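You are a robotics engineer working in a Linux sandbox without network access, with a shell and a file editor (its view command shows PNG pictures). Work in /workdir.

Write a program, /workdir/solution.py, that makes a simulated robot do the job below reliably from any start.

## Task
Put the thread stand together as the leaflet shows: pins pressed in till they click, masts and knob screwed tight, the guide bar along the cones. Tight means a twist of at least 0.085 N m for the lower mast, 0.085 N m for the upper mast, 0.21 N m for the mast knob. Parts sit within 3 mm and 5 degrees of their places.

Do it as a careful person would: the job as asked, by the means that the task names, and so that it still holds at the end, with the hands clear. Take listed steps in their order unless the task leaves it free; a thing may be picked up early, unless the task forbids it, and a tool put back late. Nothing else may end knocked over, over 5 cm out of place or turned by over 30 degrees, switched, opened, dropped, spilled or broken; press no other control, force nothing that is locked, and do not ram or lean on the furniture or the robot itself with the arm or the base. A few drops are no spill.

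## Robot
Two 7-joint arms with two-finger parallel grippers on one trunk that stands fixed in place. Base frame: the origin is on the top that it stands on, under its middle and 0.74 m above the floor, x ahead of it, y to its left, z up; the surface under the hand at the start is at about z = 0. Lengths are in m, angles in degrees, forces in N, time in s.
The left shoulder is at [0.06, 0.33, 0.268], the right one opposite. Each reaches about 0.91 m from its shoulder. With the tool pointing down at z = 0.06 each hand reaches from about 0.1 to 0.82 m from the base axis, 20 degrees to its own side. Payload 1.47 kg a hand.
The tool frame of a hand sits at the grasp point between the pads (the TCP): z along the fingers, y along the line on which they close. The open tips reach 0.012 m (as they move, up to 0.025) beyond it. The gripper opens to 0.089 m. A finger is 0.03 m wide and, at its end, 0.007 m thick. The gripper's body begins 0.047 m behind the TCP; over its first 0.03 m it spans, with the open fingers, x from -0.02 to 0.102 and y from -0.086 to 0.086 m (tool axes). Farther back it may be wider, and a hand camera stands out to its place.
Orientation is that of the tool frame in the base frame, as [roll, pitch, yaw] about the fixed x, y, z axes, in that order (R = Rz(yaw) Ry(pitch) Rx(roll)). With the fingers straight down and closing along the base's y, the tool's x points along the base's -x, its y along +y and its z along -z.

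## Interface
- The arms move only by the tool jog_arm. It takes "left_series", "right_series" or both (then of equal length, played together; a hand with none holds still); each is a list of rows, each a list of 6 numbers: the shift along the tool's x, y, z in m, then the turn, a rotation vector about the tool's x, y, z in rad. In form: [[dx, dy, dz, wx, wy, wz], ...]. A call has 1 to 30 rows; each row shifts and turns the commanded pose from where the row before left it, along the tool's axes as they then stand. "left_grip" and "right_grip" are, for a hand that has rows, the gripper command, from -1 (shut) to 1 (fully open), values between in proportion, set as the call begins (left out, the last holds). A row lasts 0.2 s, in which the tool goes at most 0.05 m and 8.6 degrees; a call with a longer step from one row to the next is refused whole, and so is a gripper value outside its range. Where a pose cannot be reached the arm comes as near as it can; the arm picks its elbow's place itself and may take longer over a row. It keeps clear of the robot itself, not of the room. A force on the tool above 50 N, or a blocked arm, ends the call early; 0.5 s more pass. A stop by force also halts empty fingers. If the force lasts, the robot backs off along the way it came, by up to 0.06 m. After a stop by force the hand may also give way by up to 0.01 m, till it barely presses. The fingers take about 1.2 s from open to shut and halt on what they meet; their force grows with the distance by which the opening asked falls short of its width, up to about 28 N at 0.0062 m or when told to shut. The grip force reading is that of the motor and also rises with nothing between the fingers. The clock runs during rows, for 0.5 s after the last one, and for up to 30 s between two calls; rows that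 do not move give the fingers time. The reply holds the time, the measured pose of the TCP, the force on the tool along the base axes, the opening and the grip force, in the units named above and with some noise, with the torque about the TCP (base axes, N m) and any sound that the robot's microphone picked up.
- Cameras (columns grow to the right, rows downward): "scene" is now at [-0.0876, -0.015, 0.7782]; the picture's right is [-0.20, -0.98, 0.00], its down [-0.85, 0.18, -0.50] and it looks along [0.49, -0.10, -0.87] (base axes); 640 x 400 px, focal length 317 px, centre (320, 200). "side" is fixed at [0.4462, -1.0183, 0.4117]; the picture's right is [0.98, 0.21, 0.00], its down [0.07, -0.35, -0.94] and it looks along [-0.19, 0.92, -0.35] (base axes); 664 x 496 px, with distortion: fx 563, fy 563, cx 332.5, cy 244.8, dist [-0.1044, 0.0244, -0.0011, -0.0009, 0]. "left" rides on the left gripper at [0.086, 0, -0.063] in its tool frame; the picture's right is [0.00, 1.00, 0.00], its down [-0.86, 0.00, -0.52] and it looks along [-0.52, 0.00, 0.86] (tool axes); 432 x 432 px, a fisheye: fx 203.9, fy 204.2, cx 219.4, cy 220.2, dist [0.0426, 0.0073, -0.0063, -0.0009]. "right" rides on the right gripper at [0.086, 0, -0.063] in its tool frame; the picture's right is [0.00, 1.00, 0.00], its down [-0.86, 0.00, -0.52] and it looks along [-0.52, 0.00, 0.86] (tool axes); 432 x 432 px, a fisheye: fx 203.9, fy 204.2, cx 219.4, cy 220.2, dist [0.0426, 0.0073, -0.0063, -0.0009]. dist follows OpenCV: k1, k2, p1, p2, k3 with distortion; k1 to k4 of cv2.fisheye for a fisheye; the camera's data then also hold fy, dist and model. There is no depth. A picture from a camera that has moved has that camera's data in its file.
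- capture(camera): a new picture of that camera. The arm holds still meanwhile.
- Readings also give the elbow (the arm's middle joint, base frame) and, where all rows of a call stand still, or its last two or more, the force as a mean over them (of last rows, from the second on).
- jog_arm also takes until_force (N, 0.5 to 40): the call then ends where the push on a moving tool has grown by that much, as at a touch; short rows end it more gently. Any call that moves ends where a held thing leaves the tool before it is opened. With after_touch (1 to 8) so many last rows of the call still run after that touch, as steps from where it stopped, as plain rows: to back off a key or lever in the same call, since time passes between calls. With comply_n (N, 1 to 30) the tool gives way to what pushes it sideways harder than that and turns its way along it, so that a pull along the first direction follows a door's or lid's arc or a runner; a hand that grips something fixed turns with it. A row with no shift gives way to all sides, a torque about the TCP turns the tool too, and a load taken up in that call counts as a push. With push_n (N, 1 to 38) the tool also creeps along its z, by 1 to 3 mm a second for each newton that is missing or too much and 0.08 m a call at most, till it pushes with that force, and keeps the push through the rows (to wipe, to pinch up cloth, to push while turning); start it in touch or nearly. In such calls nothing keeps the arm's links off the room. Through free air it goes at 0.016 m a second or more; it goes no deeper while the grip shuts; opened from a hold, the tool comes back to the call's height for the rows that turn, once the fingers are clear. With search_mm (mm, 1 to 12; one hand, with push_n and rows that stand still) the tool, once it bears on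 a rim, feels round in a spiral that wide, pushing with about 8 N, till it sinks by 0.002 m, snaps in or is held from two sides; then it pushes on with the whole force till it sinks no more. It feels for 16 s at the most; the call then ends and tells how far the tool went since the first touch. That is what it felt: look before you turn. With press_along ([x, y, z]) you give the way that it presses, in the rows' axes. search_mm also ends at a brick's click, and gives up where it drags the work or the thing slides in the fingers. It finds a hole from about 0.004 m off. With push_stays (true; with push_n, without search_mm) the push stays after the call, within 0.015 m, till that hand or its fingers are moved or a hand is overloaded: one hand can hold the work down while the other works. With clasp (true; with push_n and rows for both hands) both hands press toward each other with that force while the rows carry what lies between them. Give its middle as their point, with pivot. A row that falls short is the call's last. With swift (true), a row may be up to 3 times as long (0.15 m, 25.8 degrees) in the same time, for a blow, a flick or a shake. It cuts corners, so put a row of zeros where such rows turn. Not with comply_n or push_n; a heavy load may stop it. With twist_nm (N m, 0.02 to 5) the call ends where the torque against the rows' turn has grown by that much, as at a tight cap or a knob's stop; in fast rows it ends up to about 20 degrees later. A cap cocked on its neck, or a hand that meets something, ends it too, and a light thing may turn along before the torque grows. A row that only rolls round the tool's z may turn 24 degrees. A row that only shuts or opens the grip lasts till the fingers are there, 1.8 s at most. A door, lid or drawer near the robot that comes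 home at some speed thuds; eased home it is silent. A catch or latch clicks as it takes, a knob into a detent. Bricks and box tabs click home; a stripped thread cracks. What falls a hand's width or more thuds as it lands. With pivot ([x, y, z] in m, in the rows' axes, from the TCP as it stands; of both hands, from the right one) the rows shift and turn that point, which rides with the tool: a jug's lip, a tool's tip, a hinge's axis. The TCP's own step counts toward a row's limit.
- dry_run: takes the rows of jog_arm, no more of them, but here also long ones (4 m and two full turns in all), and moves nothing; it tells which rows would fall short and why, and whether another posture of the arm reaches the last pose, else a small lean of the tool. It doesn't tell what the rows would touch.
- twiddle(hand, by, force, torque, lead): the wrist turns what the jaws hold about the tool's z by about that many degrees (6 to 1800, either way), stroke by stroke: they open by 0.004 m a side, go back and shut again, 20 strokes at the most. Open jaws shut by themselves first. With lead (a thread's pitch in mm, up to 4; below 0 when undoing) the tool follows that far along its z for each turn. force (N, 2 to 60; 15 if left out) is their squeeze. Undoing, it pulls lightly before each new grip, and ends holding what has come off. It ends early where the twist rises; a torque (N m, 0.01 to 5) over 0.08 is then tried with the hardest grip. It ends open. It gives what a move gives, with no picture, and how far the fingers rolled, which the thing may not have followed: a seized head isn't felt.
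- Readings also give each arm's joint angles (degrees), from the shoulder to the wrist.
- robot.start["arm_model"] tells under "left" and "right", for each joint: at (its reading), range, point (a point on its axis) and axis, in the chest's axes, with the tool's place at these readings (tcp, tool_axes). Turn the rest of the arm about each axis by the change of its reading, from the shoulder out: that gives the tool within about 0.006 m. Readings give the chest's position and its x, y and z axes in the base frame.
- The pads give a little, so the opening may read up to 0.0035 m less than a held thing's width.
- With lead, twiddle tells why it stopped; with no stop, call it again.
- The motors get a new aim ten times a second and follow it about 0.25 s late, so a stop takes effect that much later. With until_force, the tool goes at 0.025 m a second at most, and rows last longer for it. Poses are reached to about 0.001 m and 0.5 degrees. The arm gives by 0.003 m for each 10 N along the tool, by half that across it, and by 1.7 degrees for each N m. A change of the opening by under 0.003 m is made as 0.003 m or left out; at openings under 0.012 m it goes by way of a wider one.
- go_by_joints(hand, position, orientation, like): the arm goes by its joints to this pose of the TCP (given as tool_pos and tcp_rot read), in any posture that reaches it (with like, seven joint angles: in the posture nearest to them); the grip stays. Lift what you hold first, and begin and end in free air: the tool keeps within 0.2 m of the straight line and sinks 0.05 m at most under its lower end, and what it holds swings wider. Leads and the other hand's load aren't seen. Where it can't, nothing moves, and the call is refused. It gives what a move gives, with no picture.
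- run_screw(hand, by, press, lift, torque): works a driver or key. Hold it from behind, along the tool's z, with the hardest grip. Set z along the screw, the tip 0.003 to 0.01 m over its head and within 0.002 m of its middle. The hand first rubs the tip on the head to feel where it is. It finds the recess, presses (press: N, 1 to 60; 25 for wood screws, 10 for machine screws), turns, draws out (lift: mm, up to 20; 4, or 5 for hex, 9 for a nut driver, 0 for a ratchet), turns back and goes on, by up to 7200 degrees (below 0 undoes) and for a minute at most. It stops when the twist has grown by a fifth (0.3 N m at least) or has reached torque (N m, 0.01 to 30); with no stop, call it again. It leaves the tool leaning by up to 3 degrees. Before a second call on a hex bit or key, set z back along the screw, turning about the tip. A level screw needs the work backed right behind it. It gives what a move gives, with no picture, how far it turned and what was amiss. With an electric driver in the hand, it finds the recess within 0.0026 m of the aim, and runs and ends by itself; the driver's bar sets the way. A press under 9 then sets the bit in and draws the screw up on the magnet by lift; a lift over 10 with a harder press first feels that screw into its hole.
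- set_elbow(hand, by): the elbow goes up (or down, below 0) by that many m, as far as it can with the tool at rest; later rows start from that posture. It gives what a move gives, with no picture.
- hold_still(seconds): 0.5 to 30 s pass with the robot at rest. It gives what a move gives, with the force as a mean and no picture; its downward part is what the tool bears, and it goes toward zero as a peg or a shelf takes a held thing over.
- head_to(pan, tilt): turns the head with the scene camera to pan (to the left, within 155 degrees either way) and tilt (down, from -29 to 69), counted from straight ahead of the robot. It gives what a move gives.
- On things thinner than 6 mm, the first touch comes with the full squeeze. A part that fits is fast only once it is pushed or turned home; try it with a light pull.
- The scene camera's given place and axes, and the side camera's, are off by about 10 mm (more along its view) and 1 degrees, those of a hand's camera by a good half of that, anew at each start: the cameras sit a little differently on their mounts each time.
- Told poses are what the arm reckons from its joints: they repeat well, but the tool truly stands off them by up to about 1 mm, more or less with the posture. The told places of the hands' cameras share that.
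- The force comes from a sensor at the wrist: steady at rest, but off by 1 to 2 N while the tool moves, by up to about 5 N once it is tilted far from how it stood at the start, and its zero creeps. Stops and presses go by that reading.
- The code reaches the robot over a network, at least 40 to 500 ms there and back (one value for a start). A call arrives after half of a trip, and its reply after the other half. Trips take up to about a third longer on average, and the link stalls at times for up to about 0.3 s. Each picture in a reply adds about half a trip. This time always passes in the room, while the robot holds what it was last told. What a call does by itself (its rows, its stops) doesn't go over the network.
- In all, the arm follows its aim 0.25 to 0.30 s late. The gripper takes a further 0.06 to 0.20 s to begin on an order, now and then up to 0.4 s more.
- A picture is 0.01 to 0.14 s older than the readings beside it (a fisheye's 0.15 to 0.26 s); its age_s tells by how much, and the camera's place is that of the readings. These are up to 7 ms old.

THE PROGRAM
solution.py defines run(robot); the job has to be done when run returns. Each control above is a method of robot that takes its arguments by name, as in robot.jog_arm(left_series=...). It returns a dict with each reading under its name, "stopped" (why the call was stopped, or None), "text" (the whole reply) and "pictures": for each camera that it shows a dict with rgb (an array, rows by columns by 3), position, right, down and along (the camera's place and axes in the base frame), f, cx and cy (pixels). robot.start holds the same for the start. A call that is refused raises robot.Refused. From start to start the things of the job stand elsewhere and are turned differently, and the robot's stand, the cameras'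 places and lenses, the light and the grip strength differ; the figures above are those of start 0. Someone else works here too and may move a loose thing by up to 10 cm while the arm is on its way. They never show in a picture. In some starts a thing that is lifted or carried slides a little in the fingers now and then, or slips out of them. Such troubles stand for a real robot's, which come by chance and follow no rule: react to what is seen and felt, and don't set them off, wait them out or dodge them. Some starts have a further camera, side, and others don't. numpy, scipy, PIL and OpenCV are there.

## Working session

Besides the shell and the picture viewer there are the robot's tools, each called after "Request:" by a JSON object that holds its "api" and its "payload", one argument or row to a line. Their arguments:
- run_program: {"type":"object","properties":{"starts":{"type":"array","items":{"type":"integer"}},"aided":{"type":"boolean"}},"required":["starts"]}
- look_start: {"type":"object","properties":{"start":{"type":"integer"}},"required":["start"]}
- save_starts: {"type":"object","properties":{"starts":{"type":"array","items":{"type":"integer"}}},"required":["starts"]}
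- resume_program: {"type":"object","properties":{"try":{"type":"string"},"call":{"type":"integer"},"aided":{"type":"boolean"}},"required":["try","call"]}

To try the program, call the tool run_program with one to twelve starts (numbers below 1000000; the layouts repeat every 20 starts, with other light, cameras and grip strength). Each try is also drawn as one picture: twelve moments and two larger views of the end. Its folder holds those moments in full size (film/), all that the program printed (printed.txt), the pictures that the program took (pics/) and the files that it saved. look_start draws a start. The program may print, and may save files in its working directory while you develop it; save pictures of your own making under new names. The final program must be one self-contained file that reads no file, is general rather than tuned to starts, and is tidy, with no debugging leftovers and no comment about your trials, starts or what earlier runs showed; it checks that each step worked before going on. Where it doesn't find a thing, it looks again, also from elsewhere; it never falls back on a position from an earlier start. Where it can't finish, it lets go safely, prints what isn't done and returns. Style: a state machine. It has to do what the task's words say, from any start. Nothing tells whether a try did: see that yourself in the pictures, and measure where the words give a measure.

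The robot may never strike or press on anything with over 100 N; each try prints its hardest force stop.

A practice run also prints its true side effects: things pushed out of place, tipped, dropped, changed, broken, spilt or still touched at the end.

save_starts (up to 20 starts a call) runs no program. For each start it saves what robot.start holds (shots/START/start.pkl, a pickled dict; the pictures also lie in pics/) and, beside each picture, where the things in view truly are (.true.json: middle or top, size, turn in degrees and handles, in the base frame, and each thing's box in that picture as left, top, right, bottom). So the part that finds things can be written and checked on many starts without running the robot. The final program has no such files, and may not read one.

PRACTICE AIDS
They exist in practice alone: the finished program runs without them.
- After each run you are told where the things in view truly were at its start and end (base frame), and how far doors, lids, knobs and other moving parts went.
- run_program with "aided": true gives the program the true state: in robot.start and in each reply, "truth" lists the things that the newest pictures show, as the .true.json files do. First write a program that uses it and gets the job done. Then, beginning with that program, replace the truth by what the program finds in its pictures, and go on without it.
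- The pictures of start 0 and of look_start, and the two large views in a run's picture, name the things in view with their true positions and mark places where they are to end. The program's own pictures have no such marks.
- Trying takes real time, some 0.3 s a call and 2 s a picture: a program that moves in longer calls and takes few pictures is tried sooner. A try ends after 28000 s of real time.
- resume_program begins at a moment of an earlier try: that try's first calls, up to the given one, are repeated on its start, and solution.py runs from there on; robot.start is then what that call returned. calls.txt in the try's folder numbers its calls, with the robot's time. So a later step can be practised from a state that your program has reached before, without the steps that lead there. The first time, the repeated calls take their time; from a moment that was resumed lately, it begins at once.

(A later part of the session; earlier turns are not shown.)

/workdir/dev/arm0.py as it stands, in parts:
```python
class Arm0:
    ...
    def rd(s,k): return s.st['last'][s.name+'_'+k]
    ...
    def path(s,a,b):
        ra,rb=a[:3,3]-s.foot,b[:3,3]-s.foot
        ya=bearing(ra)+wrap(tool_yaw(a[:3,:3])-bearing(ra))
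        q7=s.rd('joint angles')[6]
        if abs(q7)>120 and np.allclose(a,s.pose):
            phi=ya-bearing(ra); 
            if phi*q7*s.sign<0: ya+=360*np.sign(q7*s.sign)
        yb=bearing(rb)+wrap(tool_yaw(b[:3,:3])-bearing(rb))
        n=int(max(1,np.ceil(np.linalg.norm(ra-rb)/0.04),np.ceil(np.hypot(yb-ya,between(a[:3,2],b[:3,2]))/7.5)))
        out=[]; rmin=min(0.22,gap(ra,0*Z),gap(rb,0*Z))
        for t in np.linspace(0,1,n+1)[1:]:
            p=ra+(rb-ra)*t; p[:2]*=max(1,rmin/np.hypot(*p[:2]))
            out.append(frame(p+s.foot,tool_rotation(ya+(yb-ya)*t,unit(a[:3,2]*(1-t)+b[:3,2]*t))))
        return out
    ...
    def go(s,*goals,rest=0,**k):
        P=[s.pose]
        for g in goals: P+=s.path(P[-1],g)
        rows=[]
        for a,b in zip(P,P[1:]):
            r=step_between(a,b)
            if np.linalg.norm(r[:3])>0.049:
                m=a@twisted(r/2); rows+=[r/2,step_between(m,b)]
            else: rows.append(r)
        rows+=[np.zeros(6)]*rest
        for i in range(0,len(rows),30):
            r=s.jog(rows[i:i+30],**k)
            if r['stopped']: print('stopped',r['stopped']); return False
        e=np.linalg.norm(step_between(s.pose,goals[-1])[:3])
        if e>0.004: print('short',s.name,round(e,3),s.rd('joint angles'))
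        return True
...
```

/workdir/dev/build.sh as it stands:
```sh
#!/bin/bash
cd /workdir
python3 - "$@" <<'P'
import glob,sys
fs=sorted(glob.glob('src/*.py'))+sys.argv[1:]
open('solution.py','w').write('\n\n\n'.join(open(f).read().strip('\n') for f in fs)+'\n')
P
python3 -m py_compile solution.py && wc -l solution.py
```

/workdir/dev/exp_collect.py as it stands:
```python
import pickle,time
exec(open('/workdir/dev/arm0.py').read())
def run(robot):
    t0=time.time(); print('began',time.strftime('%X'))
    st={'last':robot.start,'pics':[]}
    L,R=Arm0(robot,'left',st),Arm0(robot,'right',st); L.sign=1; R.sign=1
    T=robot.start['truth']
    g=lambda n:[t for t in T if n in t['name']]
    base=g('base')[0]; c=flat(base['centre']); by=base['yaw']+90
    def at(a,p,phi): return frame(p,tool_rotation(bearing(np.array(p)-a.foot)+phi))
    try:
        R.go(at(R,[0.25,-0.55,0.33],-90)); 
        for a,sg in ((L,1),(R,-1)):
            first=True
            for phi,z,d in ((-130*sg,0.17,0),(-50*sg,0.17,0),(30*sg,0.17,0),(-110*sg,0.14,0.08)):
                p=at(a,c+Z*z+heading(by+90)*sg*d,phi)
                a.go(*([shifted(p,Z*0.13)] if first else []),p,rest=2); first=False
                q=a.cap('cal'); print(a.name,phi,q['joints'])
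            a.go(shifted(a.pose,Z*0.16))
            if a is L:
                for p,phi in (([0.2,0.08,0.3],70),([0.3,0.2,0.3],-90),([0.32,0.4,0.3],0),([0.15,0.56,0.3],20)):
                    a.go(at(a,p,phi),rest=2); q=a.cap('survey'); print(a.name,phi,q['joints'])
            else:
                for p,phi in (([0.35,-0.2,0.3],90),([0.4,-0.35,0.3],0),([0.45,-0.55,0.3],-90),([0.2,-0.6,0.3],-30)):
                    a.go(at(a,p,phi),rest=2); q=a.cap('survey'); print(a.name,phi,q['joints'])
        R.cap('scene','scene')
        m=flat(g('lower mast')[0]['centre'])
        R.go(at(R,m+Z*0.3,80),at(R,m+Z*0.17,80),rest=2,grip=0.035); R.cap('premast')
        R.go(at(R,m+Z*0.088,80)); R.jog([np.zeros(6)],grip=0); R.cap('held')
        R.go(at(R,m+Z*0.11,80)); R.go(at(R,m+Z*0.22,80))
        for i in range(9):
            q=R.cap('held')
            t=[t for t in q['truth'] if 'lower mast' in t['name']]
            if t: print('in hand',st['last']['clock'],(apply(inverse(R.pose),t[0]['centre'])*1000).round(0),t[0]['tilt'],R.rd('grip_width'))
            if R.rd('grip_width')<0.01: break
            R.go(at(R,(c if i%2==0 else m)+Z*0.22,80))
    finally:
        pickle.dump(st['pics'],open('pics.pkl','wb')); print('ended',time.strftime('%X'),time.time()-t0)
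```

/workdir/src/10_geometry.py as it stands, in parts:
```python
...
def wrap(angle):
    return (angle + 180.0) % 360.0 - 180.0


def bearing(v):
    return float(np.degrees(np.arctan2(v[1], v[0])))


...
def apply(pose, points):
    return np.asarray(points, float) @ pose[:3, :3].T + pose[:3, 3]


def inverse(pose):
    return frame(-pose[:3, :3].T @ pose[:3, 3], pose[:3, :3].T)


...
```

Request:
{"api": "run_program", "payload": {
  "starts": [37,0,1,4,8,9],
  "aided": true
}}

```text
start 37: the program ran to its end; ended at 67 s after 48 calls; force stops 0; side effects: none; picture: runs/011_start37/film.png
truly, at the start (base frame, m): thread stand base middle [0.234, 0.044, 0.017], turned -90.0 degrees; cone holder middle [0.224, 0.472, 0.018], turned 91.0 degrees; quilting thread cone middle [0.324, -0.243, 0.058], turned 11.0 degrees; cone holder middle [0.2, 0.314, 0.026], turned -90.0 degrees; quilting thread cone middle [0.35, -0.353, 0.058], turned 37.0 degrees; cone holder middle [0.188, 0.239, 0.026], turned -90.0 degrees; quilting thread cone middle [0.347, -0.155, 0.058], turned -90.0 degrees; stand pincushion middle [0.265, 0.279, 0.027], turned -90.0 degrees; guide bar middle [0.179, -0.246, 0.022], turned -90.0 degrees; cone pin middle [0.331, 0.378, 0.053], turned -90.0 degrees; cone pin middle [0.33, 0.313, 0.053], turned -90.0 degrees; cone pin middle [0.33, 0.248, 0.053], turned -90.0 degrees; lower mast middle [0.249, -0.161, 0.067], turned -90.0 degrees; upper mast middle [0.248, -0.331, 0.06], turned -90.0 degrees; mast knob middle [0.246, -0.273, 0.019], turned 151.0 degrees; thread stand leaflet middle [0.52, 0.121, 0.133], turned -88.0 degrees
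truly, at the end (base frame, m): thread stand base middle [0.234, 0.044, 0.017], turned -90.0 degrees; cone holder middle [0.224, 0.472, 0.018], turned 91.0 degrees; quilting thread cone middle [0.324, -0.243, 0.058], turned 11.0 degrees; cone holder middle [0.2, 0.314, 0.026], turned -90.0 degrees; quilting thread cone middle [0.35, -0.353, 0.058], turned 37.0 degrees; cone holder middle [0.188, 0.239, 0.026], turned -90.0 degrees; quilting thread cone middle [0.347, -0.155, 0.058], turned -90.0 degrees; stand pincushion middle [0.265, 0.279, 0.027], turned -90.0 degrees; guide bar middle [0.179, -0.246, 0.022], turned -90.0 degrees; cone pin middle [0.331, 0.378, 0.053], turned -90.0 degrees; cone pin middle [0.33, 0.313, 0.053], turned -90.0 degrees; cone pin middle [0.33, 0.248, 0.053], turned -90.0 degrees; lower mast middle [0.249, -0.161, 0.067], turned -90.0 degrees; upper mast middle [0.248, -0.331, 0.06], turned -90.0 degrees; mast knob middle [0.246, -0.273, 0.019], turned 151.0 degrees; pin board middle [0.26, 0.314, 0.011], turned -90.0 degrees
began 13:16:16
left -130 [107.8, -32.0, -46.5, 147.5, -26.6, 58.9, -107.9]
left -50 [92.1, -26.1, -32.2, 148.4, -16.6, 55.3, -36.3]
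left 30 [76.8, -23.2, -17.6, 148.8, -8.4, 53.7, 36.9]
left -110 [93.1, -46.2, -43.9, 160.9, -34.9, 60.9, -81.9]
left 70 [53.2, -38.1, 5.6, 138.3, 3.5, 80.1, 66.1]
left -90 [79.8, -53.2, -33.0, 138.5, -26.1, 89.7, -59.7]
left 0 [29.2, -50.0, -29.3, 139.2, -21.9, 87.6, 25.5]
left 20 [-9.6, -63.3, -34.1, 140.7, -30.1, 96.6, 58.0]
short right 0.613 [92.0, -104.2, -19.1, 119.4, -53.6, 156.6, -175.5]
right 130 [92.0, -104.2, -19.1, 119.4, -53.6, 156.6, -175.5]
short right 0.613 [92.0, -104.2, -19.1, 119.4, -53.6, 156.6, -175.5]
right 50 [92.0, -104.2, -19.1, 119.4, -53.6, 156.6, -175.5]
short right 0.395 [138.2, -115.7, -17.7, 136.4, -40.3, 155.1, -175.5]
right -30 [138.2, -115.7, -17.7, 136.4, -40.3, 155.1, -175.5]
short right 0.33 [138.7, -115.6, -17.5, 136.3, -39.9, 155.1, -176.2]
right 110 [138.7, -115.6, -17.5, 136.3, -39.9, 155.1, -176.2]
short right 0.201 [142.7, -85.3, -13.4, 106.1, -32.8, 155.6, -175.9]
right 90 [142.7, -85.3, -13.4, 106.1, -32.8, 155.6, -175.9]
short right 0.182 [142.7, -85.3, -13.4, 106.1, -32.8, 155.6, -175.9]
right 0 [142.7, -85.3, -13.4, 106.1, -32.8, 155.6, -175.9]
short right 0.307 [142.6, -85.3, -13.3, 106.1, -32.8, 155.8, -175.9]
right -90 [142.6, -85.3, -13.3, 106.1, -32.8, 155.8, -175.9]
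short right 0.309 [142.7, -85.3, -13.3, 106.1, -32.8, 155.8, -175.9]
right -30 [142.7, -85.3, -13.3, 106.1, -32.8, 155.8, -175.9]
short right 0.316 [142.7, -85.3, -13.3, 106.1, -32.8, 155.7, -175.9]
short right 0.387 [142.7, -85.3, -13.3, 106.1, -32.8, 155.7, -175.9]
short right 0.368 [142.6, -85.3, -13.3, 106.1, -32.8, 155.7, -175.9]
short right 0.276 [142.6, -85.3, -13.3, 106.1, -32.8, 155.7, -175.9]
in hand 66.6 [-175.  -23.  365.] 0 0.0
ended 13:18:22 125.71105861663818

start 0: the program ran to its end; ended at 73 s after 52 calls; force stops 0; side effects: none; picture: runs/011_start0/film.png
truly, at the start (base frame, m): thread stand base middle [0.253, -0.08, 0.017], turned -97.0 degrees; cone holder middle [0.216, 0.298, 0.026], turned 168.0 degrees; quilting thread cone middle [0.348, -0.398, 0.058], turned 82.0 degrees; cone holder middle [0.311, 0.224, 0.026], turned -171.0 degrees; quilting thread cone middle [0.428, -0.514, 0.022], turned 87.0 degrees; cone holder middle [0.389, 0.052, 0.023], turned -25.0 degrees; quilting thread cone middle [0.424, -0.206, 0.022], turned -34.0 degrees; stand pincushion middle [0.254, 0.099, 0.027], turned -133.0 degrees; guide bar middle [0.166, -0.361, 0.022], turned -97.0 degrees; cone pin middle [0.387, 0.242, 0.053], turned -97.0 degrees; cone pin middle [0.379, 0.177, 0.053], turned -97.0 degrees; cone pin middle [0.371, 0.113, 0.053], turned -97.0 degrees; lower mast middle [0.245, -0.285, 0.067], turned -97.0 degrees; upper mast middle [0.225, -0.454, 0.06], turned -97.0 degrees; mast knob middle [0.233, -0.339, 0.019], turned 171.0 degrees; thread stand leaflet middle [0.56, -0.139, 0.133], turned -94.0 degrees
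truly, at the end (base frame, m): thread stand base middle [0.253, -0.08, 0.017], turned -97.0 degrees; cone holder middle [0.216, 0.298, 0.026], turned 168.0 degrees; quilting thread cone middle [0.348, -0.398, 0.058], turned 82.0 degrees; cone holder middle [0.311, 0.224, 0.026], turned -171.0 degrees; quilting thread cone middle [0.428, -0.514, 0.022], turned 87.0 degrees; cone holder middle [0.389, 0.052, 0.023], turned -25.0 degrees; quilting thread cone middle [0.424, -0.206, 0.022], turned -34.0 degrees; stand pincushion middle [0.254, 0.099, 0.027], turned -133.0 degrees; guide bar middle [0.166, -0.361, 0.022], turned -97.0 degrees; cone pin middle [0.387, 0.242, 0.053], turned -97.0 degrees; cone pin middle [0.379, 0.177, 0.053], turned -97.0 degrees; cone pin middle [0.371, 0.113, 0.053], turned -97.0 degrees; lower mast middle [0.245, -0.285, 0.067], turned -97.0 degrees; upper mast middle [0.225, -0.454, 0.06], turned -97.0 degrees; mast knob middle [0.233, -0.339, 0.019], turned 171.0 degrees; cone board middle [0.253, -0.372, 0.011], turned -97.0 degrees
began 13:16:44
left -130 [39.0, 0.8, 25.8, 126.2, -0.3, 53.1, -129.7]
left -50 [39.3, 0.9, 25.6, 125.9, -0.4, 53.2, -49.8]
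left 30 [39.5, 0.9, 25.3, 126.0, -0.4, 53.1, 30.1]
left -110 [41.2, -8.6, 17.1, 141.8, 3.2, 46.5, -112.3]
left 70 [10.0, -49.6, 34.1, 136.9, 25.1, 87.5, 41.9]
left -90 [38.5, -41.5, -7.3, 140.1, -4.6, 81.3, -84.8]
left 0 [-9.1, -42.0, -4.3, 140.2, -2.9, 81.8, 3.2]
left 20 [-42.9, -50.0, -16.8, 142.9, -13.0, 85.7, 35.7]
short right 0.494 [92.0, -104.1, -19.3, 119.5, -53.6, 156.5, -175.8]
right 130 [92.0, -104.1, -19.3, 119.5, -53.6, 156.5, -175.8]
short right 0.494 [92.0, -104.2, -19.3, 119.5, -53.6, 156.5, -175.8]
right 50 [92.0, -104.2, -19.3, 119.5, -53.6, 156.5, -175.8]
short right 0.492 [92.0, -104.2, -19.2, 119.7, -53.3, 156.5, -175.9]
right -30 [92.0, -104.2, -19.2, 119.7, -53.3, 156.5, -175.9]
short right 0.431 [92.0, -104.2, -19.2, 119.7, -53.3, 156.5, -175.9]
right 110 [92.0, -104.2, -19.2, 119.7, -53.3, 156.5, -175.9]
short right 0.11 [93.3, -95.1, -17.7, 110.5, -50.8, 157.0, -175.4]
short right 0.369 [93.3, -95.1, -17.7, 110.6, -50.8, 157.0, -175.4]
right 90 [93.3, -95.1, -17.7, 110.6, -50.8, 157.0, -175.4]
short right 0.259 [93.3, -95.1, -17.7, 110.6, -50.8, 157.0, -175.4]
right 0 [93.3, -95.1, -17.7, 110.6, -50.8, 157.0, -175.4]
short right 0.215 [93.3, -95.1, -17.7, 110.6, -50.8, 157.0, -175.4]
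right -90 [93.3, -95.1, -17.7, 110.6, -50.8, 157.0, -175.4]
short right 0.108 [93.3, -95.1, -17.7, 110.6, -50.8, 157.0, -175.4]
right -30 [93.3, -95.1, -17.7, 110.6, -50.8, 157.0, -175.4]
short right 0.334 [93.3, -95.1, -17.7, 110.6, -50.8, 157.0, -175.4]
short right 0.391 [93.3, -95.1, -17.7, 110.6, -50.8, 157.0, -175.4]
short right 0.375 [93.3, -95.1, -17.7, 110.6, -50.8, 157.0, -175.4]
short right 0.306 [93.3, -95.1, -17.7, 110.6, -50.8, 157.0, -175.4]
in hand 72.2 [-171.  198.  311.] 0 0.0
ended 13:18:59 135.77388548851013

start 1: the program ran to its end; ended at 71 s after 49 calls; force stops 0; side effects: none; picture: runs/011_start1/film.png
truly, at the start (base frame, m): thread stand base middle [0.237, -0.134, 0.017], turned -98.0 degrees; cone holder middle [0.274, 0.211, 0.026], turned -139.0 degrees; quilting thread cone middle [0.432, -0.487, 0.022], turned -112.0 degrees; cone holder middle [0.238, 0.138, 0.026], turned -98.0 degrees; quilting thread cone middle [0.268, -0.516, 0.058], turned -122.0 degrees; cone holder middle [0.216, 0.065, 0.026], turned -98.0 degrees; quilting thread cone middle [0.403, -0.358, 0.043], turned 131.0 degrees; stand pincushion middle [0.411, 0.009, 0.023], turned 100.0 degrees; guide bar middle [0.147, -0.415, 0.022], turned -98.0 degrees; cone pin middle [0.376, 0.185, 0.053], turned -98.0 degrees; cone pin middle [0.367, 0.121, 0.053], turned -98.0 degrees; cone pin middle [0.359, 0.057, 0.053], turned -98.0 degrees; lower mast middle [0.227, -0.34, 0.067], turned -98.0 degrees; upper mast middle [0.205, -0.508, 0.06], turned -98.0 degrees; mast knob middle [0.214, -0.424, 0.019], turned -98.0 degrees; thread stand leaflet middle [0.545, -0.175, 0.133], turned -97.0 degrees
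truly, at the end (base frame, m): thread stand base middle [0.237, -0.134, 0.017], turned -98.0 degrees; cone holder middle [0.274, 0.211, 0.026], turned -139.0 degrees; quilting thread cone middle [0.432, -0.487, 0.022], turned -112.0 degrees; cone holder middle [0.238, 0.138, 0.026], turned -98.0 degrees; quilting thread cone middle [0.268, -0.516, 0.058], turned -122.0 degrees; cone holder middle [0.216, 0.065, 0.026], turned -98.0 degrees; quilting thread cone middle [0.403, -0.358, 0.043], turned 131.0 degrees; stand pincushion middle [0.411, 0.009, 0.023], turned 100.0 degrees; guide bar middle [0.147, -0.415, 0.022], turned -98.0 degrees; cone pin middle [0.376, 0.185, 0.053], turned -98.0 degrees; cone pin middle [0.367, 0.121, 0.053], turned -98.0 degrees; cone pin middle [0.359, 0.057, 0.053], turned -98.0 degrees; lower mast middle [0.227, -0.34, 0.067], turned -98.0 degrees; upper mast middle [0.205, -0.508, 0.06], turned -98.0 degrees; mast knob middle [0.214, -0.424, 0.019], turned -98.0 degrees; cone board middle [0.234, -0.426, 0.011], turned -98.0 degrees
began 13:16:16
left -130 [42.0, 9.7, 28.5, 116.3, -5.9, 55.3, -125.4]
left -50 [47.1, 9.2, 23.0, 116.5, -4.4, 55.0, -47.1]
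left 30 [52.1, 9.0, 17.8, 116.5, -3.3, 55.0, 32.6]
left -110 [42.2, -1.0, 21.6, 133.4, 0.9, 47.6, -110.9]
left 70 [16.8, -46.4, 30.4, 137.0, 21.5, 85.4, 46.2]
left -90 [44.1, -42.2, -11.3, 140.1, -7.4, 81.6, -81.8]
left 0 [-4.6, -42.6, -7.5, 140.4, -5.2, 81.9, 6.0]
left 20 [-38.8, -50.5, -19.3, 142.4, -15.0, 86.8, 37.9]
short right 0.444 [92.0, -104.3, -19.2, 119.3, -53.6, 156.6, -175.3]
right 130 [92.0, -104.3, -19.2, 119.3, -53.6, 156.6, -175.3]
short right 0.444 [92.0, -104.3, -19.2, 119.3, -53.6, 156.6, -175.3]
right 50 [92.0, -104.3, -19.2, 119.3, -53.6, 156.6, -175.3]
short right 0.441 [92.2, -104.5, -19.1, 119.7, -53.2, 156.6, -175.6]
right -30 [92.2, -104.5, -19.1, 119.7, -53.2, 156.6, -175.6]
short right 0.383 [92.2, -104.5, -19.1, 119.7, -53.2, 156.6, -175.6]
right 110 [92.2, -104.5, -19.1, 119.7, -53.2, 156.6, -175.6]
short right 0.103 [92.7, -93.8, -18.1, 109.3, -50.6, 156.3, -176.1]
short right 0.37 [92.7, -93.9, -18.1, 109.4, -50.6, 156.3, -176.1]
right 90 [92.7, -93.9, -18.1, 109.4, -50.6, 156.3, -176.1]
short right 0.261 [92.7, -93.9, -18.1, 109.4, -50.6, 156.3, -176.1]
right 0 [92.7, -93.9, -18.1, 109.4, -50.6, 156.3, -176.1]
short right 0.217 [92.7, -93.9, -18.1, 109.4, -50.6, 156.3, -176.1]
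right -90 [92.7, -93.9, -18.1, 109.4, -50.6, 156.3, -176.1]
short right 0.113 [92.7, -93.9, -18.1, 109.4, -50.6, 156.3, -176.1]
right -30 [92.7, -93.9, -18.1, 109.4, -50.6, 156.3, -176.1]
short right 0.259 [92.6, -105.4, -19.0, 120.3, -53.4, 157.0, -175.2]
short right 0.315 [92.6, -105.4, -19.0, 120.3, -53.4, 156.9, -175.2]
short right 0.298 [92.6, -105.4, -19.0, 120.3, -53.4, 156.9, -175.2]
short right 0.232 [92.6, -105.4, -19.0, 120.3, -53.4, 156.9, -175.2]
in hand 70.0 [-119.  168.  259.] 0 0.0
ended 13:18:30 133.6887538433075

start 4: the program ran to its end; ended at 66 s after 52 calls; force stops 0; side effects: none; picture: runs/011_start4/film.png
truly, at the start (base frame, m): thread stand base middle [0.257, -0.081, 0.017], turned -86.0 degrees; cone holder middle [0.197, 0.315, 0.022], turned 12.0 degrees; quilting thread cone middle [0.507, -0.361, 0.022], turned -100.0 degrees; cone holder middle [0.222, 0.189, 0.026], turned -80.0 degrees; quilting thread cone middle [0.368, -0.473, 0.058], turned -48.0 degrees; cone holder middle [0.224, 0.113, 0.026], turned -80.0 degrees; quilting thread cone middle [0.341, -0.37, 0.058], turned -45.0 degrees; stand pincushion middle [0.286, 0.181, 0.027], turned 91.0 degrees; guide bar middle [0.223, -0.374, 0.022], turned -86.0 degrees; cone pin middle [0.338, 0.276, 0.053], turned -80.0 degrees; cone pin middle [0.35, 0.212, 0.053], turned -80.0 degrees; cone pin middle [0.362, 0.148, 0.053], turned -80.0 degrees; lower mast middle [0.287, -0.284, 0.067], turned -86.0 degrees; upper mast middle [0.298, -0.454, 0.06], turned -86.0 degrees; mast knob middle [0.301, -0.514, 0.014], turned -148.0 degrees; thread stand leaflet middle [0.538, -0.03, 0.133], turned -87.0 degrees
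truly, at the end (base frame, m): thread stand base middle [0.257, -0.081, 0.017], turned -86.0 degrees; cone holder middle [0.197, 0.315, 0.022], turned 12.0 degrees; quilting thread cone middle [0.507, -0.361, 0.022], turned -100.0 degrees; cone holder middle [0.222, 0.189, 0.026], turned -80.0 degrees; quilting thread cone middle [0.368, -0.473, 0.058], turned -48.0 degrees; cone holder middle [0.224, 0.113, 0.026], turned -80.0 degrees; quilting thread cone middle [0.341, -0.37, 0.058], turned -45.0 degrees; stand pincushion middle [0.286, 0.181, 0.027], turned 91.0 degrees; guide bar middle [0.223, -0.374, 0.022], turned -86.0 degrees; cone pin middle [0.338, 0.276, 0.053], turned -80.0 degrees; cone pin middle [0.35, 0.212, 0.053], turned -80.0 degrees; cone pin middle [0.362, 0.148, 0.053], turned -80.0 degrees; lower mast middle [0.287, -0.284, 0.067], turned -86.0 degrees; upper mast middle [0.298, -0.454, 0.06], turned -86.0 degrees; mast knob middle [0.301, -0.514, 0.014], turned -148.0 degrees; cone board middle [0.311, -0.368, 0.011], turned -86.0 degrees
began 13:16:16
left -130 [44.5, 1.2, 20.1, 125.6, -0.8, 53.4, -129.5]
left -50 [44.5, 1.4, 19.9, 125.5, -0.4, 53.2, -49.6]
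left 30 [44.7, 1.6, 19.8, 125.3, -0.7, 53.2, 30.5]
left -110 [46.9, -9.6, 12.7, 142.9, 3.3, 46.4, -112.6]
left 70 [16.0, -46.6, 30.9, 137.1, 21.9, 85.3, 45.7]
left -90 [43.4, -41.7, -10.6, 139.6, -7.1, 82.0, -82.0]
left 0 [-5.0, -42.4, -7.2, 140.4, -4.7, 81.7, 5.6]
left 20 [-38.3, -50.8, -19.7, 142.4, -15.2, 86.7, 38.1]
short right 0.495 [91.9, -104.3, -19.3, 119.3, -53.9, 156.8, -175.2]
right 130 [91.9, -104.3, -19.3, 119.3, -53.9, 156.8, -175.2]
short right 0.495 [91.9, -104.3, -19.3, 119.3, -53.9, 156.8, -175.2]
right 50 [91.9, -104.3, -19.3, 119.3, -53.9, 156.8, -175.2]
short right 0.486 [92.6, -104.7, -19.3, 120.5, -52.6, 156.4, -175.8]
right -30 [92.6, -104.7, -19.3, 120.5, -52.6, 156.4, -175.8]
short right 0.424 [92.6, -104.8, -19.3, 120.5, -52.6, 156.5, -175.8]
right 110 [92.6, -104.8, -19.3, 120.5, -52.6, 156.5, -175.8]
short right 0.103 [94.0, -94.3, -17.6, 110.1, -49.7, 156.8, -175.5]
short right 0.365 [93.9, -94.4, -17.7, 110.2, -49.8, 156.8, -175.4]
right 90 [93.9, -94.4, -17.7, 110.2, -49.8, 156.8, -175.4]
short right 0.256 [93.9, -94.4, -17.7, 110.2, -49.8, 156.8, -175.4]
right 0 [93.9, -94.4, -17.7, 110.2, -49.8, 156.8, -175.4]
short right 0.216 [93.9, -94.4, -17.7, 110.2, -49.8, 156.8, -175.4]
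right -90 [93.9, -94.4, -17.7, 110.2, -49.8, 156.8, -175.4]
short right 0.113 [93.9, -94.4, -17.7, 110.2, -49.8, 156.8, -175.4]
right -30 [93.9, -94.4, -17.7, 110.2, -49.8, 156.8, -175.4]
short right 0.336 [93.9, -94.4, -17.7, 110.2, -49.8, 156.8, -175.4]
short right 0.393 [93.9, -94.4, -17.7, 110.2, -49.8, 156.8, -175.4]
short right 0.376 [93.9, -94.4, -17.7, 110.2, -49.8, 156.8, -175.4]
short right 0.306 [93.9, -94.4, -17.7, 110.2, -49.8, 156.8, -175.4]
in hand 65.6 [-204.  162.  315.] 0 0.0
ended 13:18:27 130.23187041282654

start 8: the program ran to its end; ended at 57 s after 47 calls; force stops 0; side effects: none; picture: runs/011_start8/film.png
truly, at the start (base frame, m): thread stand base middle [0.279, -0.146, 0.017], turned -56.0 degrees; cone holder middle [-0.076, 0.08, 0.018], turned 149.0 degrees; quilting thread cone middle [0.641, -0.251, 0.022], turned -66.0 degrees; cone holder middle [0.098, 0.057, 0.026], turned -56.0 degrees; quilting thread cone middle [0.649, -0.489, 0.022], turned 25.0 degrees; cone holder middle [0.131, -0.012, 0.026], turned -56.0 degrees; quilting thread cone middle [0.486, -0.245, 0.058], turned -56.0 degrees; stand pincushion middle [0.18, 0.034, 0.027], turned -97.0 degrees; guide bar middle [0.399, -0.416, 0.022], turned -56.0 degrees; cone pin middle [0.169, 0.184, 0.053], turned -56.0 degrees; cone pin middle [0.206, 0.13, 0.053], turned -56.0 degrees; cone pin middle [0.242, 0.077, 0.053], turned -56.0 degrees; lower mast middle [0.409, -0.306, 0.067], turned -56.0 degrees; upper mast middle [0.505, -0.447, 0.06], turned -56.0 degrees; mast knob middle [0.455, -0.377, 0.019], turned -56.0 degrees; thread stand leaflet middle [0.499, 0.03, 0.133], turned -59.0 degrees
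truly, at the end (base frame, m): thread stand base middle [0.279, -0.146, 0.017], turned -56.0 degrees; cone holder middle [-0.076, 0.08, 0.018], turned 149.0 degrees; quilting thread cone middle [0.641, -0.251, 0.022], turned -66.0 degrees; cone holder middle [0.098, 0.057, 0.026], turned -56.0 degrees; quilting thread cone middle [0.649, -0.489, 0.022], turned 25.0 degrees; cone holder middle [0.131, -0.012, 0.026], turned -56.0 degrees; quilting thread cone middle [0.486, -0.245, 0.058], turned -56.0 degrees; stand pincushion middle [0.18, 0.034, 0.027], turned -97.0 degrees; guide bar middle [0.399, -0.416, 0.022], turned -56.0 degrees; cone pin middle [0.169, 0.184, 0.053], turned -56.0 degrees; cone pin middle [0.206, 0.13, 0.053], turned -56.0 degrees; cone pin middle [0.242, 0.077, 0.053], turned -56.0 degrees; lower mast middle [0.409, -0.306, 0.067], turned -56.0 degrees; upper mast middle [0.505, -0.447, 0.06], turned -56.0 degrees; mast knob middle [0.455, -0.377, 0.019], turned -56.0 degrees; thread stand leaflet middle [0.499, 0.03, 0.133], turned -59.0 degrees
began 13:16:45
short right 0.178 [-161.6, -110.1, 26.6, 118.0, 78.1, 154.7, 175.4]
short left 0.162 [30.5, 8.8, 24.4, 97.4, -3.9, 74.3, -132.8]
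left -130 [30.5, 8.8, 24.4, 97.4, -3.9, 74.3, -132.8]
short left 0.163 [30.5, 8.9, 24.4, 97.4, -3.8, 74.3, -132.9]
left -50 [30.5, 8.9, 24.4, 97.4, -3.8, 74.3, -132.9]
short left 0.162 [30.6, 9.0, 24.4, 97.2, -3.9, 74.3, -132.2]
left 30 [30.6, 9.0, 24.4, 97.2, -3.9, 74.3, -132.2]
short left 0.203 [30.6, 9.0, 24.4, 97.3, -3.9, 74.3, -132.2]
left -110 [30.6, 9.0, 24.4, 97.3, -3.9, 74.3, -132.2]
left 70 [15.2, -47.2, 31.3, 137.4, 22.6, 85.7, 44.9]
left -90 [42.7, -42.0, -10.0, 139.8, -7.1, 81.9, -82.0]
left 0 [-4.4, -42.5, -7.8, 140.5, -4.8, 81.7, 5.5]
left 20 [-39.0, -51.0, -19.3, 142.7, -15.0, 86.4, 38.2]
short right 0.094 [-95.1, -115.7, 24.0, 131.2, 59.2, 154.8, 140.5]
right 130 [-95.1, -115.7, 24.0, 131.2, 59.2, 154.8, 140.5]
short right 0.094 [-95.1, -115.6, 24.0, 131.2, 59.2, 154.8, 140.4]
right 50 [-95.1, -115.6, 24.0, 131.2, 59.2, 154.8, 140.4]
short right 0.094 [-95.3, -115.7, 23.9, 131.1, 59.2, 154.9, 140.9]
right -30 [-95.3, -115.7, 23.9, 131.1, 59.2, 154.9, 140.9]
short right 0.148 [-95.2, -115.7, 23.9, 131.1, 59.2, 154.9, 140.9]
right 110 [-95.2, -115.7, 23.9, 131.1, 59.2, 154.9, 140.9]
short right 0.029 [-110.9, -104.0, 22.6, 118.7, 59.4, 154.5, 175.7]
right 90 [-110.9, -104.0, 22.6, 118.7, 59.4, 154.5, 175.7]
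short right 0.174 [-110.9, -104.0, 22.6, 118.7, 59.3, 154.5, 175.7]
right 0 [-110.9, -104.0, 22.6, 118.7, 59.3, 154.5, 175.7]
short right 0.379 [-110.9, -104.0, 22.6, 118.7, 59.3, 154.5, 175.7]
right -90 [-110.9, -104.0, 22.6, 118.7, 59.3, 154.5, 175.7]
short right 0.433 [-110.9, -104.0, 22.6, 118.7, 59.3, 154.5, 175.7]
right -30 [-110.9, -104.0, 22.6, 118.7, 59.3, 154.5, 175.7]
short right 0.206 [-110.9, -104.0, 22.6, 118.7, 59.3, 154.5, 175.7]
short right 0.271 [-110.9, -104.1, 22.7, 118.9, 59.4, 154.3, 175.5]
short right 0.252 [-110.9, -104.1, 22.7, 118.9, 59.4, 154.3, 175.6]
short right 0.17 [-110.9, -104.1, 22.7, 118.9, 59.4, 154.3, 175.6]
in hand 56.7 [-136.   -5.  255.] 0 0.0
ended 13:18:36 110.77742266654968

start 9: the program ran to its end; ended at 70 s after 49 calls; force stops 0; side effects: none; picture: runs/011_start9/film.png
truly, at the start (base frame, m): thread stand base middle [0.25, 0.034, 0.017], turned -84.0 degrees; cone holder middle [0.041, 0.431, 0.018], turned -82.0 degrees; quilting thread cone middle [0.396, -0.242, 0.058], turned -84.0 degrees; cone holder middle [0.221, 0.335, 0.026], turned 21.0 degrees; quilting thread cone middle [0.398, -0.445, 0.022], turned 8.0 degrees; cone holder middle [0.181, 0.223, 0.026], turned -84.0 degrees; quilting thread cone middle [0.386, -0.15, 0.058], turned -84.0 degrees; stand pincushion middle [0.255, 0.237, 0.027], turned -64.0 degrees; guide bar middle [0.229, -0.26, 0.022], turned -84.0 degrees; cone pin middle [0.307, 0.377, 0.053], turned -84.0 degrees; cone pin middle [0.314, 0.313, 0.053], turned -84.0 degrees; cone pin middle [0.321, 0.248, 0.053], turned -84.0 degrees; lower mast middle [0.289, -0.168, 0.067], turned -84.0 degrees; upper mast middle [0.308, -0.337, 0.06], turned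 -84.0 degrees; mast knob middle [0.28, -0.424, 0.011], turned -3.0 degrees; thread stand leaflet middle [0.507, 0.135, 0.133], turned -85.0 degrees
truly, at the end (base frame, m): thread stand base middle [0.25, 0.034, 0.017], turned -84.0 degrees; cone holder middle [0.041, 0.431, 0.018], turned -82.0 degrees; quilting thread cone middle [0.396, -0.242, 0.058], turned -84.0 degrees; cone holder middle [0.221, 0.335, 0.026], turned 21.0 degrees; quilting thread cone middle [0.398, -0.445, 0.022], turned 8.0 degrees; cone holder middle [0.181, 0.223, 0.026], turned -84.0 degrees; quilting thread cone middle [0.386, -0.15, 0.058], turned -84.0 degrees; stand pincushion middle [0.255, 0.237, 0.027], turned -64.0 degrees; guide bar middle [0.229, -0.26, 0.022], turned -84.0 degrees; cone pin middle [0.307, 0.377, 0.053], turned -84.0 degrees; cone pin middle [0.314, 0.313, 0.053], turned -84.0 degrees; cone pin middle [0.321, 0.248, 0.053], turned -84.0 degrees; lower mast middle [0.289, -0.168, 0.067], turned -84.0 degrees; upper mast middle [0.308, -0.337, 0.06], turned -84.0 degrees; mast knob middle [0.28, -0.424, 0.011], turned -3.0 degrees; pin board middle [0.245, 0.305, 0.011], turned -84.0 degrees
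began 13:16:16
left -130 [33.4, -20.3, 23.1, 146.0, 9.7, 53.3, -138.0]
left -50 [19.6, -22.9, 36.3, 145.2, 16.3, 54.9, -63.4]
left 30 [4.6, -28.6, 50.0, 144.7, 25.9, 57.4, 9.2]
left -110 [34.6, -32.6, 15.9, 160.9, 11.0, 50.9, -119.0]
left 70 [-9.9, -61.9, 42.2, 134.8, 36.5, 97.6, 28.3]
left -90 [17.4, -41.3, 7.9, 139.6, 5.3, 81.7, -96.0]
left 0 [-29.8, -43.2, 10.5, 140.4, 7.0, 82.1, -7.8]
left 20 [-62.3, -46.6, -4.5, 143.0, -2.9, 83.9, 23.3]
short right 0.604 [91.7, -104.3, -19.2, 119.5, -53.5, 156.6, -175.4]
right 130 [91.7, -104.3, -19.2, 119.5, -53.5, 156.6, -175.4]
short right 0.602 [91.8, -104.4, -19.2, 119.6, -53.2, 156.6, -175.5]
right 50 [91.8, -104.4, -19.2, 119.6, -53.2, 156.6, -175.5]
short right 0.386 [137.7, -115.5, -17.9, 136.4, -40.1, 155.1, -175.1]
right -30 [137.7, -115.5, -17.9, 136.4, -40.1, 155.1, -175.1]
short right 0.32 [139.2, -115.6, -17.1, 136.1, -39.2, 155.7, -175.4]
right 110 [139.2, -115.6, -17.1, 136.1, -39.2, 155.7, -175.4]
short right 0.204 [142.0, -85.2, -13.2, 106.3, -32.6, 155.6, -175.9]
right 90 [142.0, -85.2, -13.2, 106.3, -32.6, 155.6, -175.9]
short right 0.183 [142.0, -85.2, -13.2, 106.3, -32.6, 155.6, -175.9]
right 0 [142.0, -85.2, -13.2, 106.3, -32.6, 155.6, -175.9]
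short right 0.306 [142.0, -85.3, -13.2, 106.1, -32.7, 155.8, -176.0]
right -90 [142.0, -85.3, -13.2, 106.1, -32.7, 155.8, -176.0]
short right 0.307 [142.0, -85.3, -13.2, 106.1, -32.7, 155.8, -176.0]
right -30 [142.0, -85.3, -13.2, 106.1, -32.7, 155.8, -176.0]
short right 0.313 [142.0, -85.3, -13.2, 106.1, -32.7, 155.8, -176.0]
short right 0.385 [142.0, -85.3, -13.2, 106.1, -32.7, 155.8, -176.0]
short right 0.365 [142.0, -85.3, -13.2, 106.1, -32.7, 155.8, -176.0]
short right 0.272 [142.0, -85.3, -13.2, 106.1, -32.7, 155.8, -176.0]
in hand 69.4 [-160.  -59.  366.] 0 0.0
ended 13:18:27 130.66755604743958
```

```bash
cd /workdir
python3 - <<'E'
s=open('dev/arm0.py').read()
a=s.index("        q7=s.rd"); b=s.index("        yb=bearing")
s=s[:a]+"""        if np.allclose(a,s.pose):
            g=bearing(ra)+s.sign*s.rd('joint angles')[6]; ya=g+wrap(ya-g)
"""+s[b:]
s=s.replace("if e>0.004: print('short',s.name,round(e,3),s.rd('joint angles'))","if e>0.01: raise RuntimeError('short %s %.3f %s'%(s.name,e,s.rd('joint angles')))")
open('dev/arm0.py','w').write(s)
s=open('dev/exp_collect.py').read()
s=s.replace("R.sign=1","R.sign=-1").replace("; print(a.name,phi,q['joints'])","").replace("; print('began',time.strftime('%X'))","")
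s=s.replace("if t: print('in hand',st['last']['clock'],(apply(inverse(R.pose),t[0]['centre'])*1000).round(0),t[0]['tilt'],R.rd('grip_width'))","if t: print(round(st['last']['clock']),(apply(inverse(R.pose),t[0]['centre'])*1000).round(0).astype(int),t[0]['tilt'],end='; ')")
s=s.replace("print('ended',time.strftime('%X'),time.time()-t0)","print('real',round(time.time()-t0))")
s=s.replace("R.go(at(R,[0.25,-0.55,0.33],-90)); ","R.go(at(R,[0.25,-0.55,0.33],0))")
open('dev/exp_collect.py','w').write(s)
E
dev/build.sh dev/exp_collect.py
```

```text
141 solution.py
```

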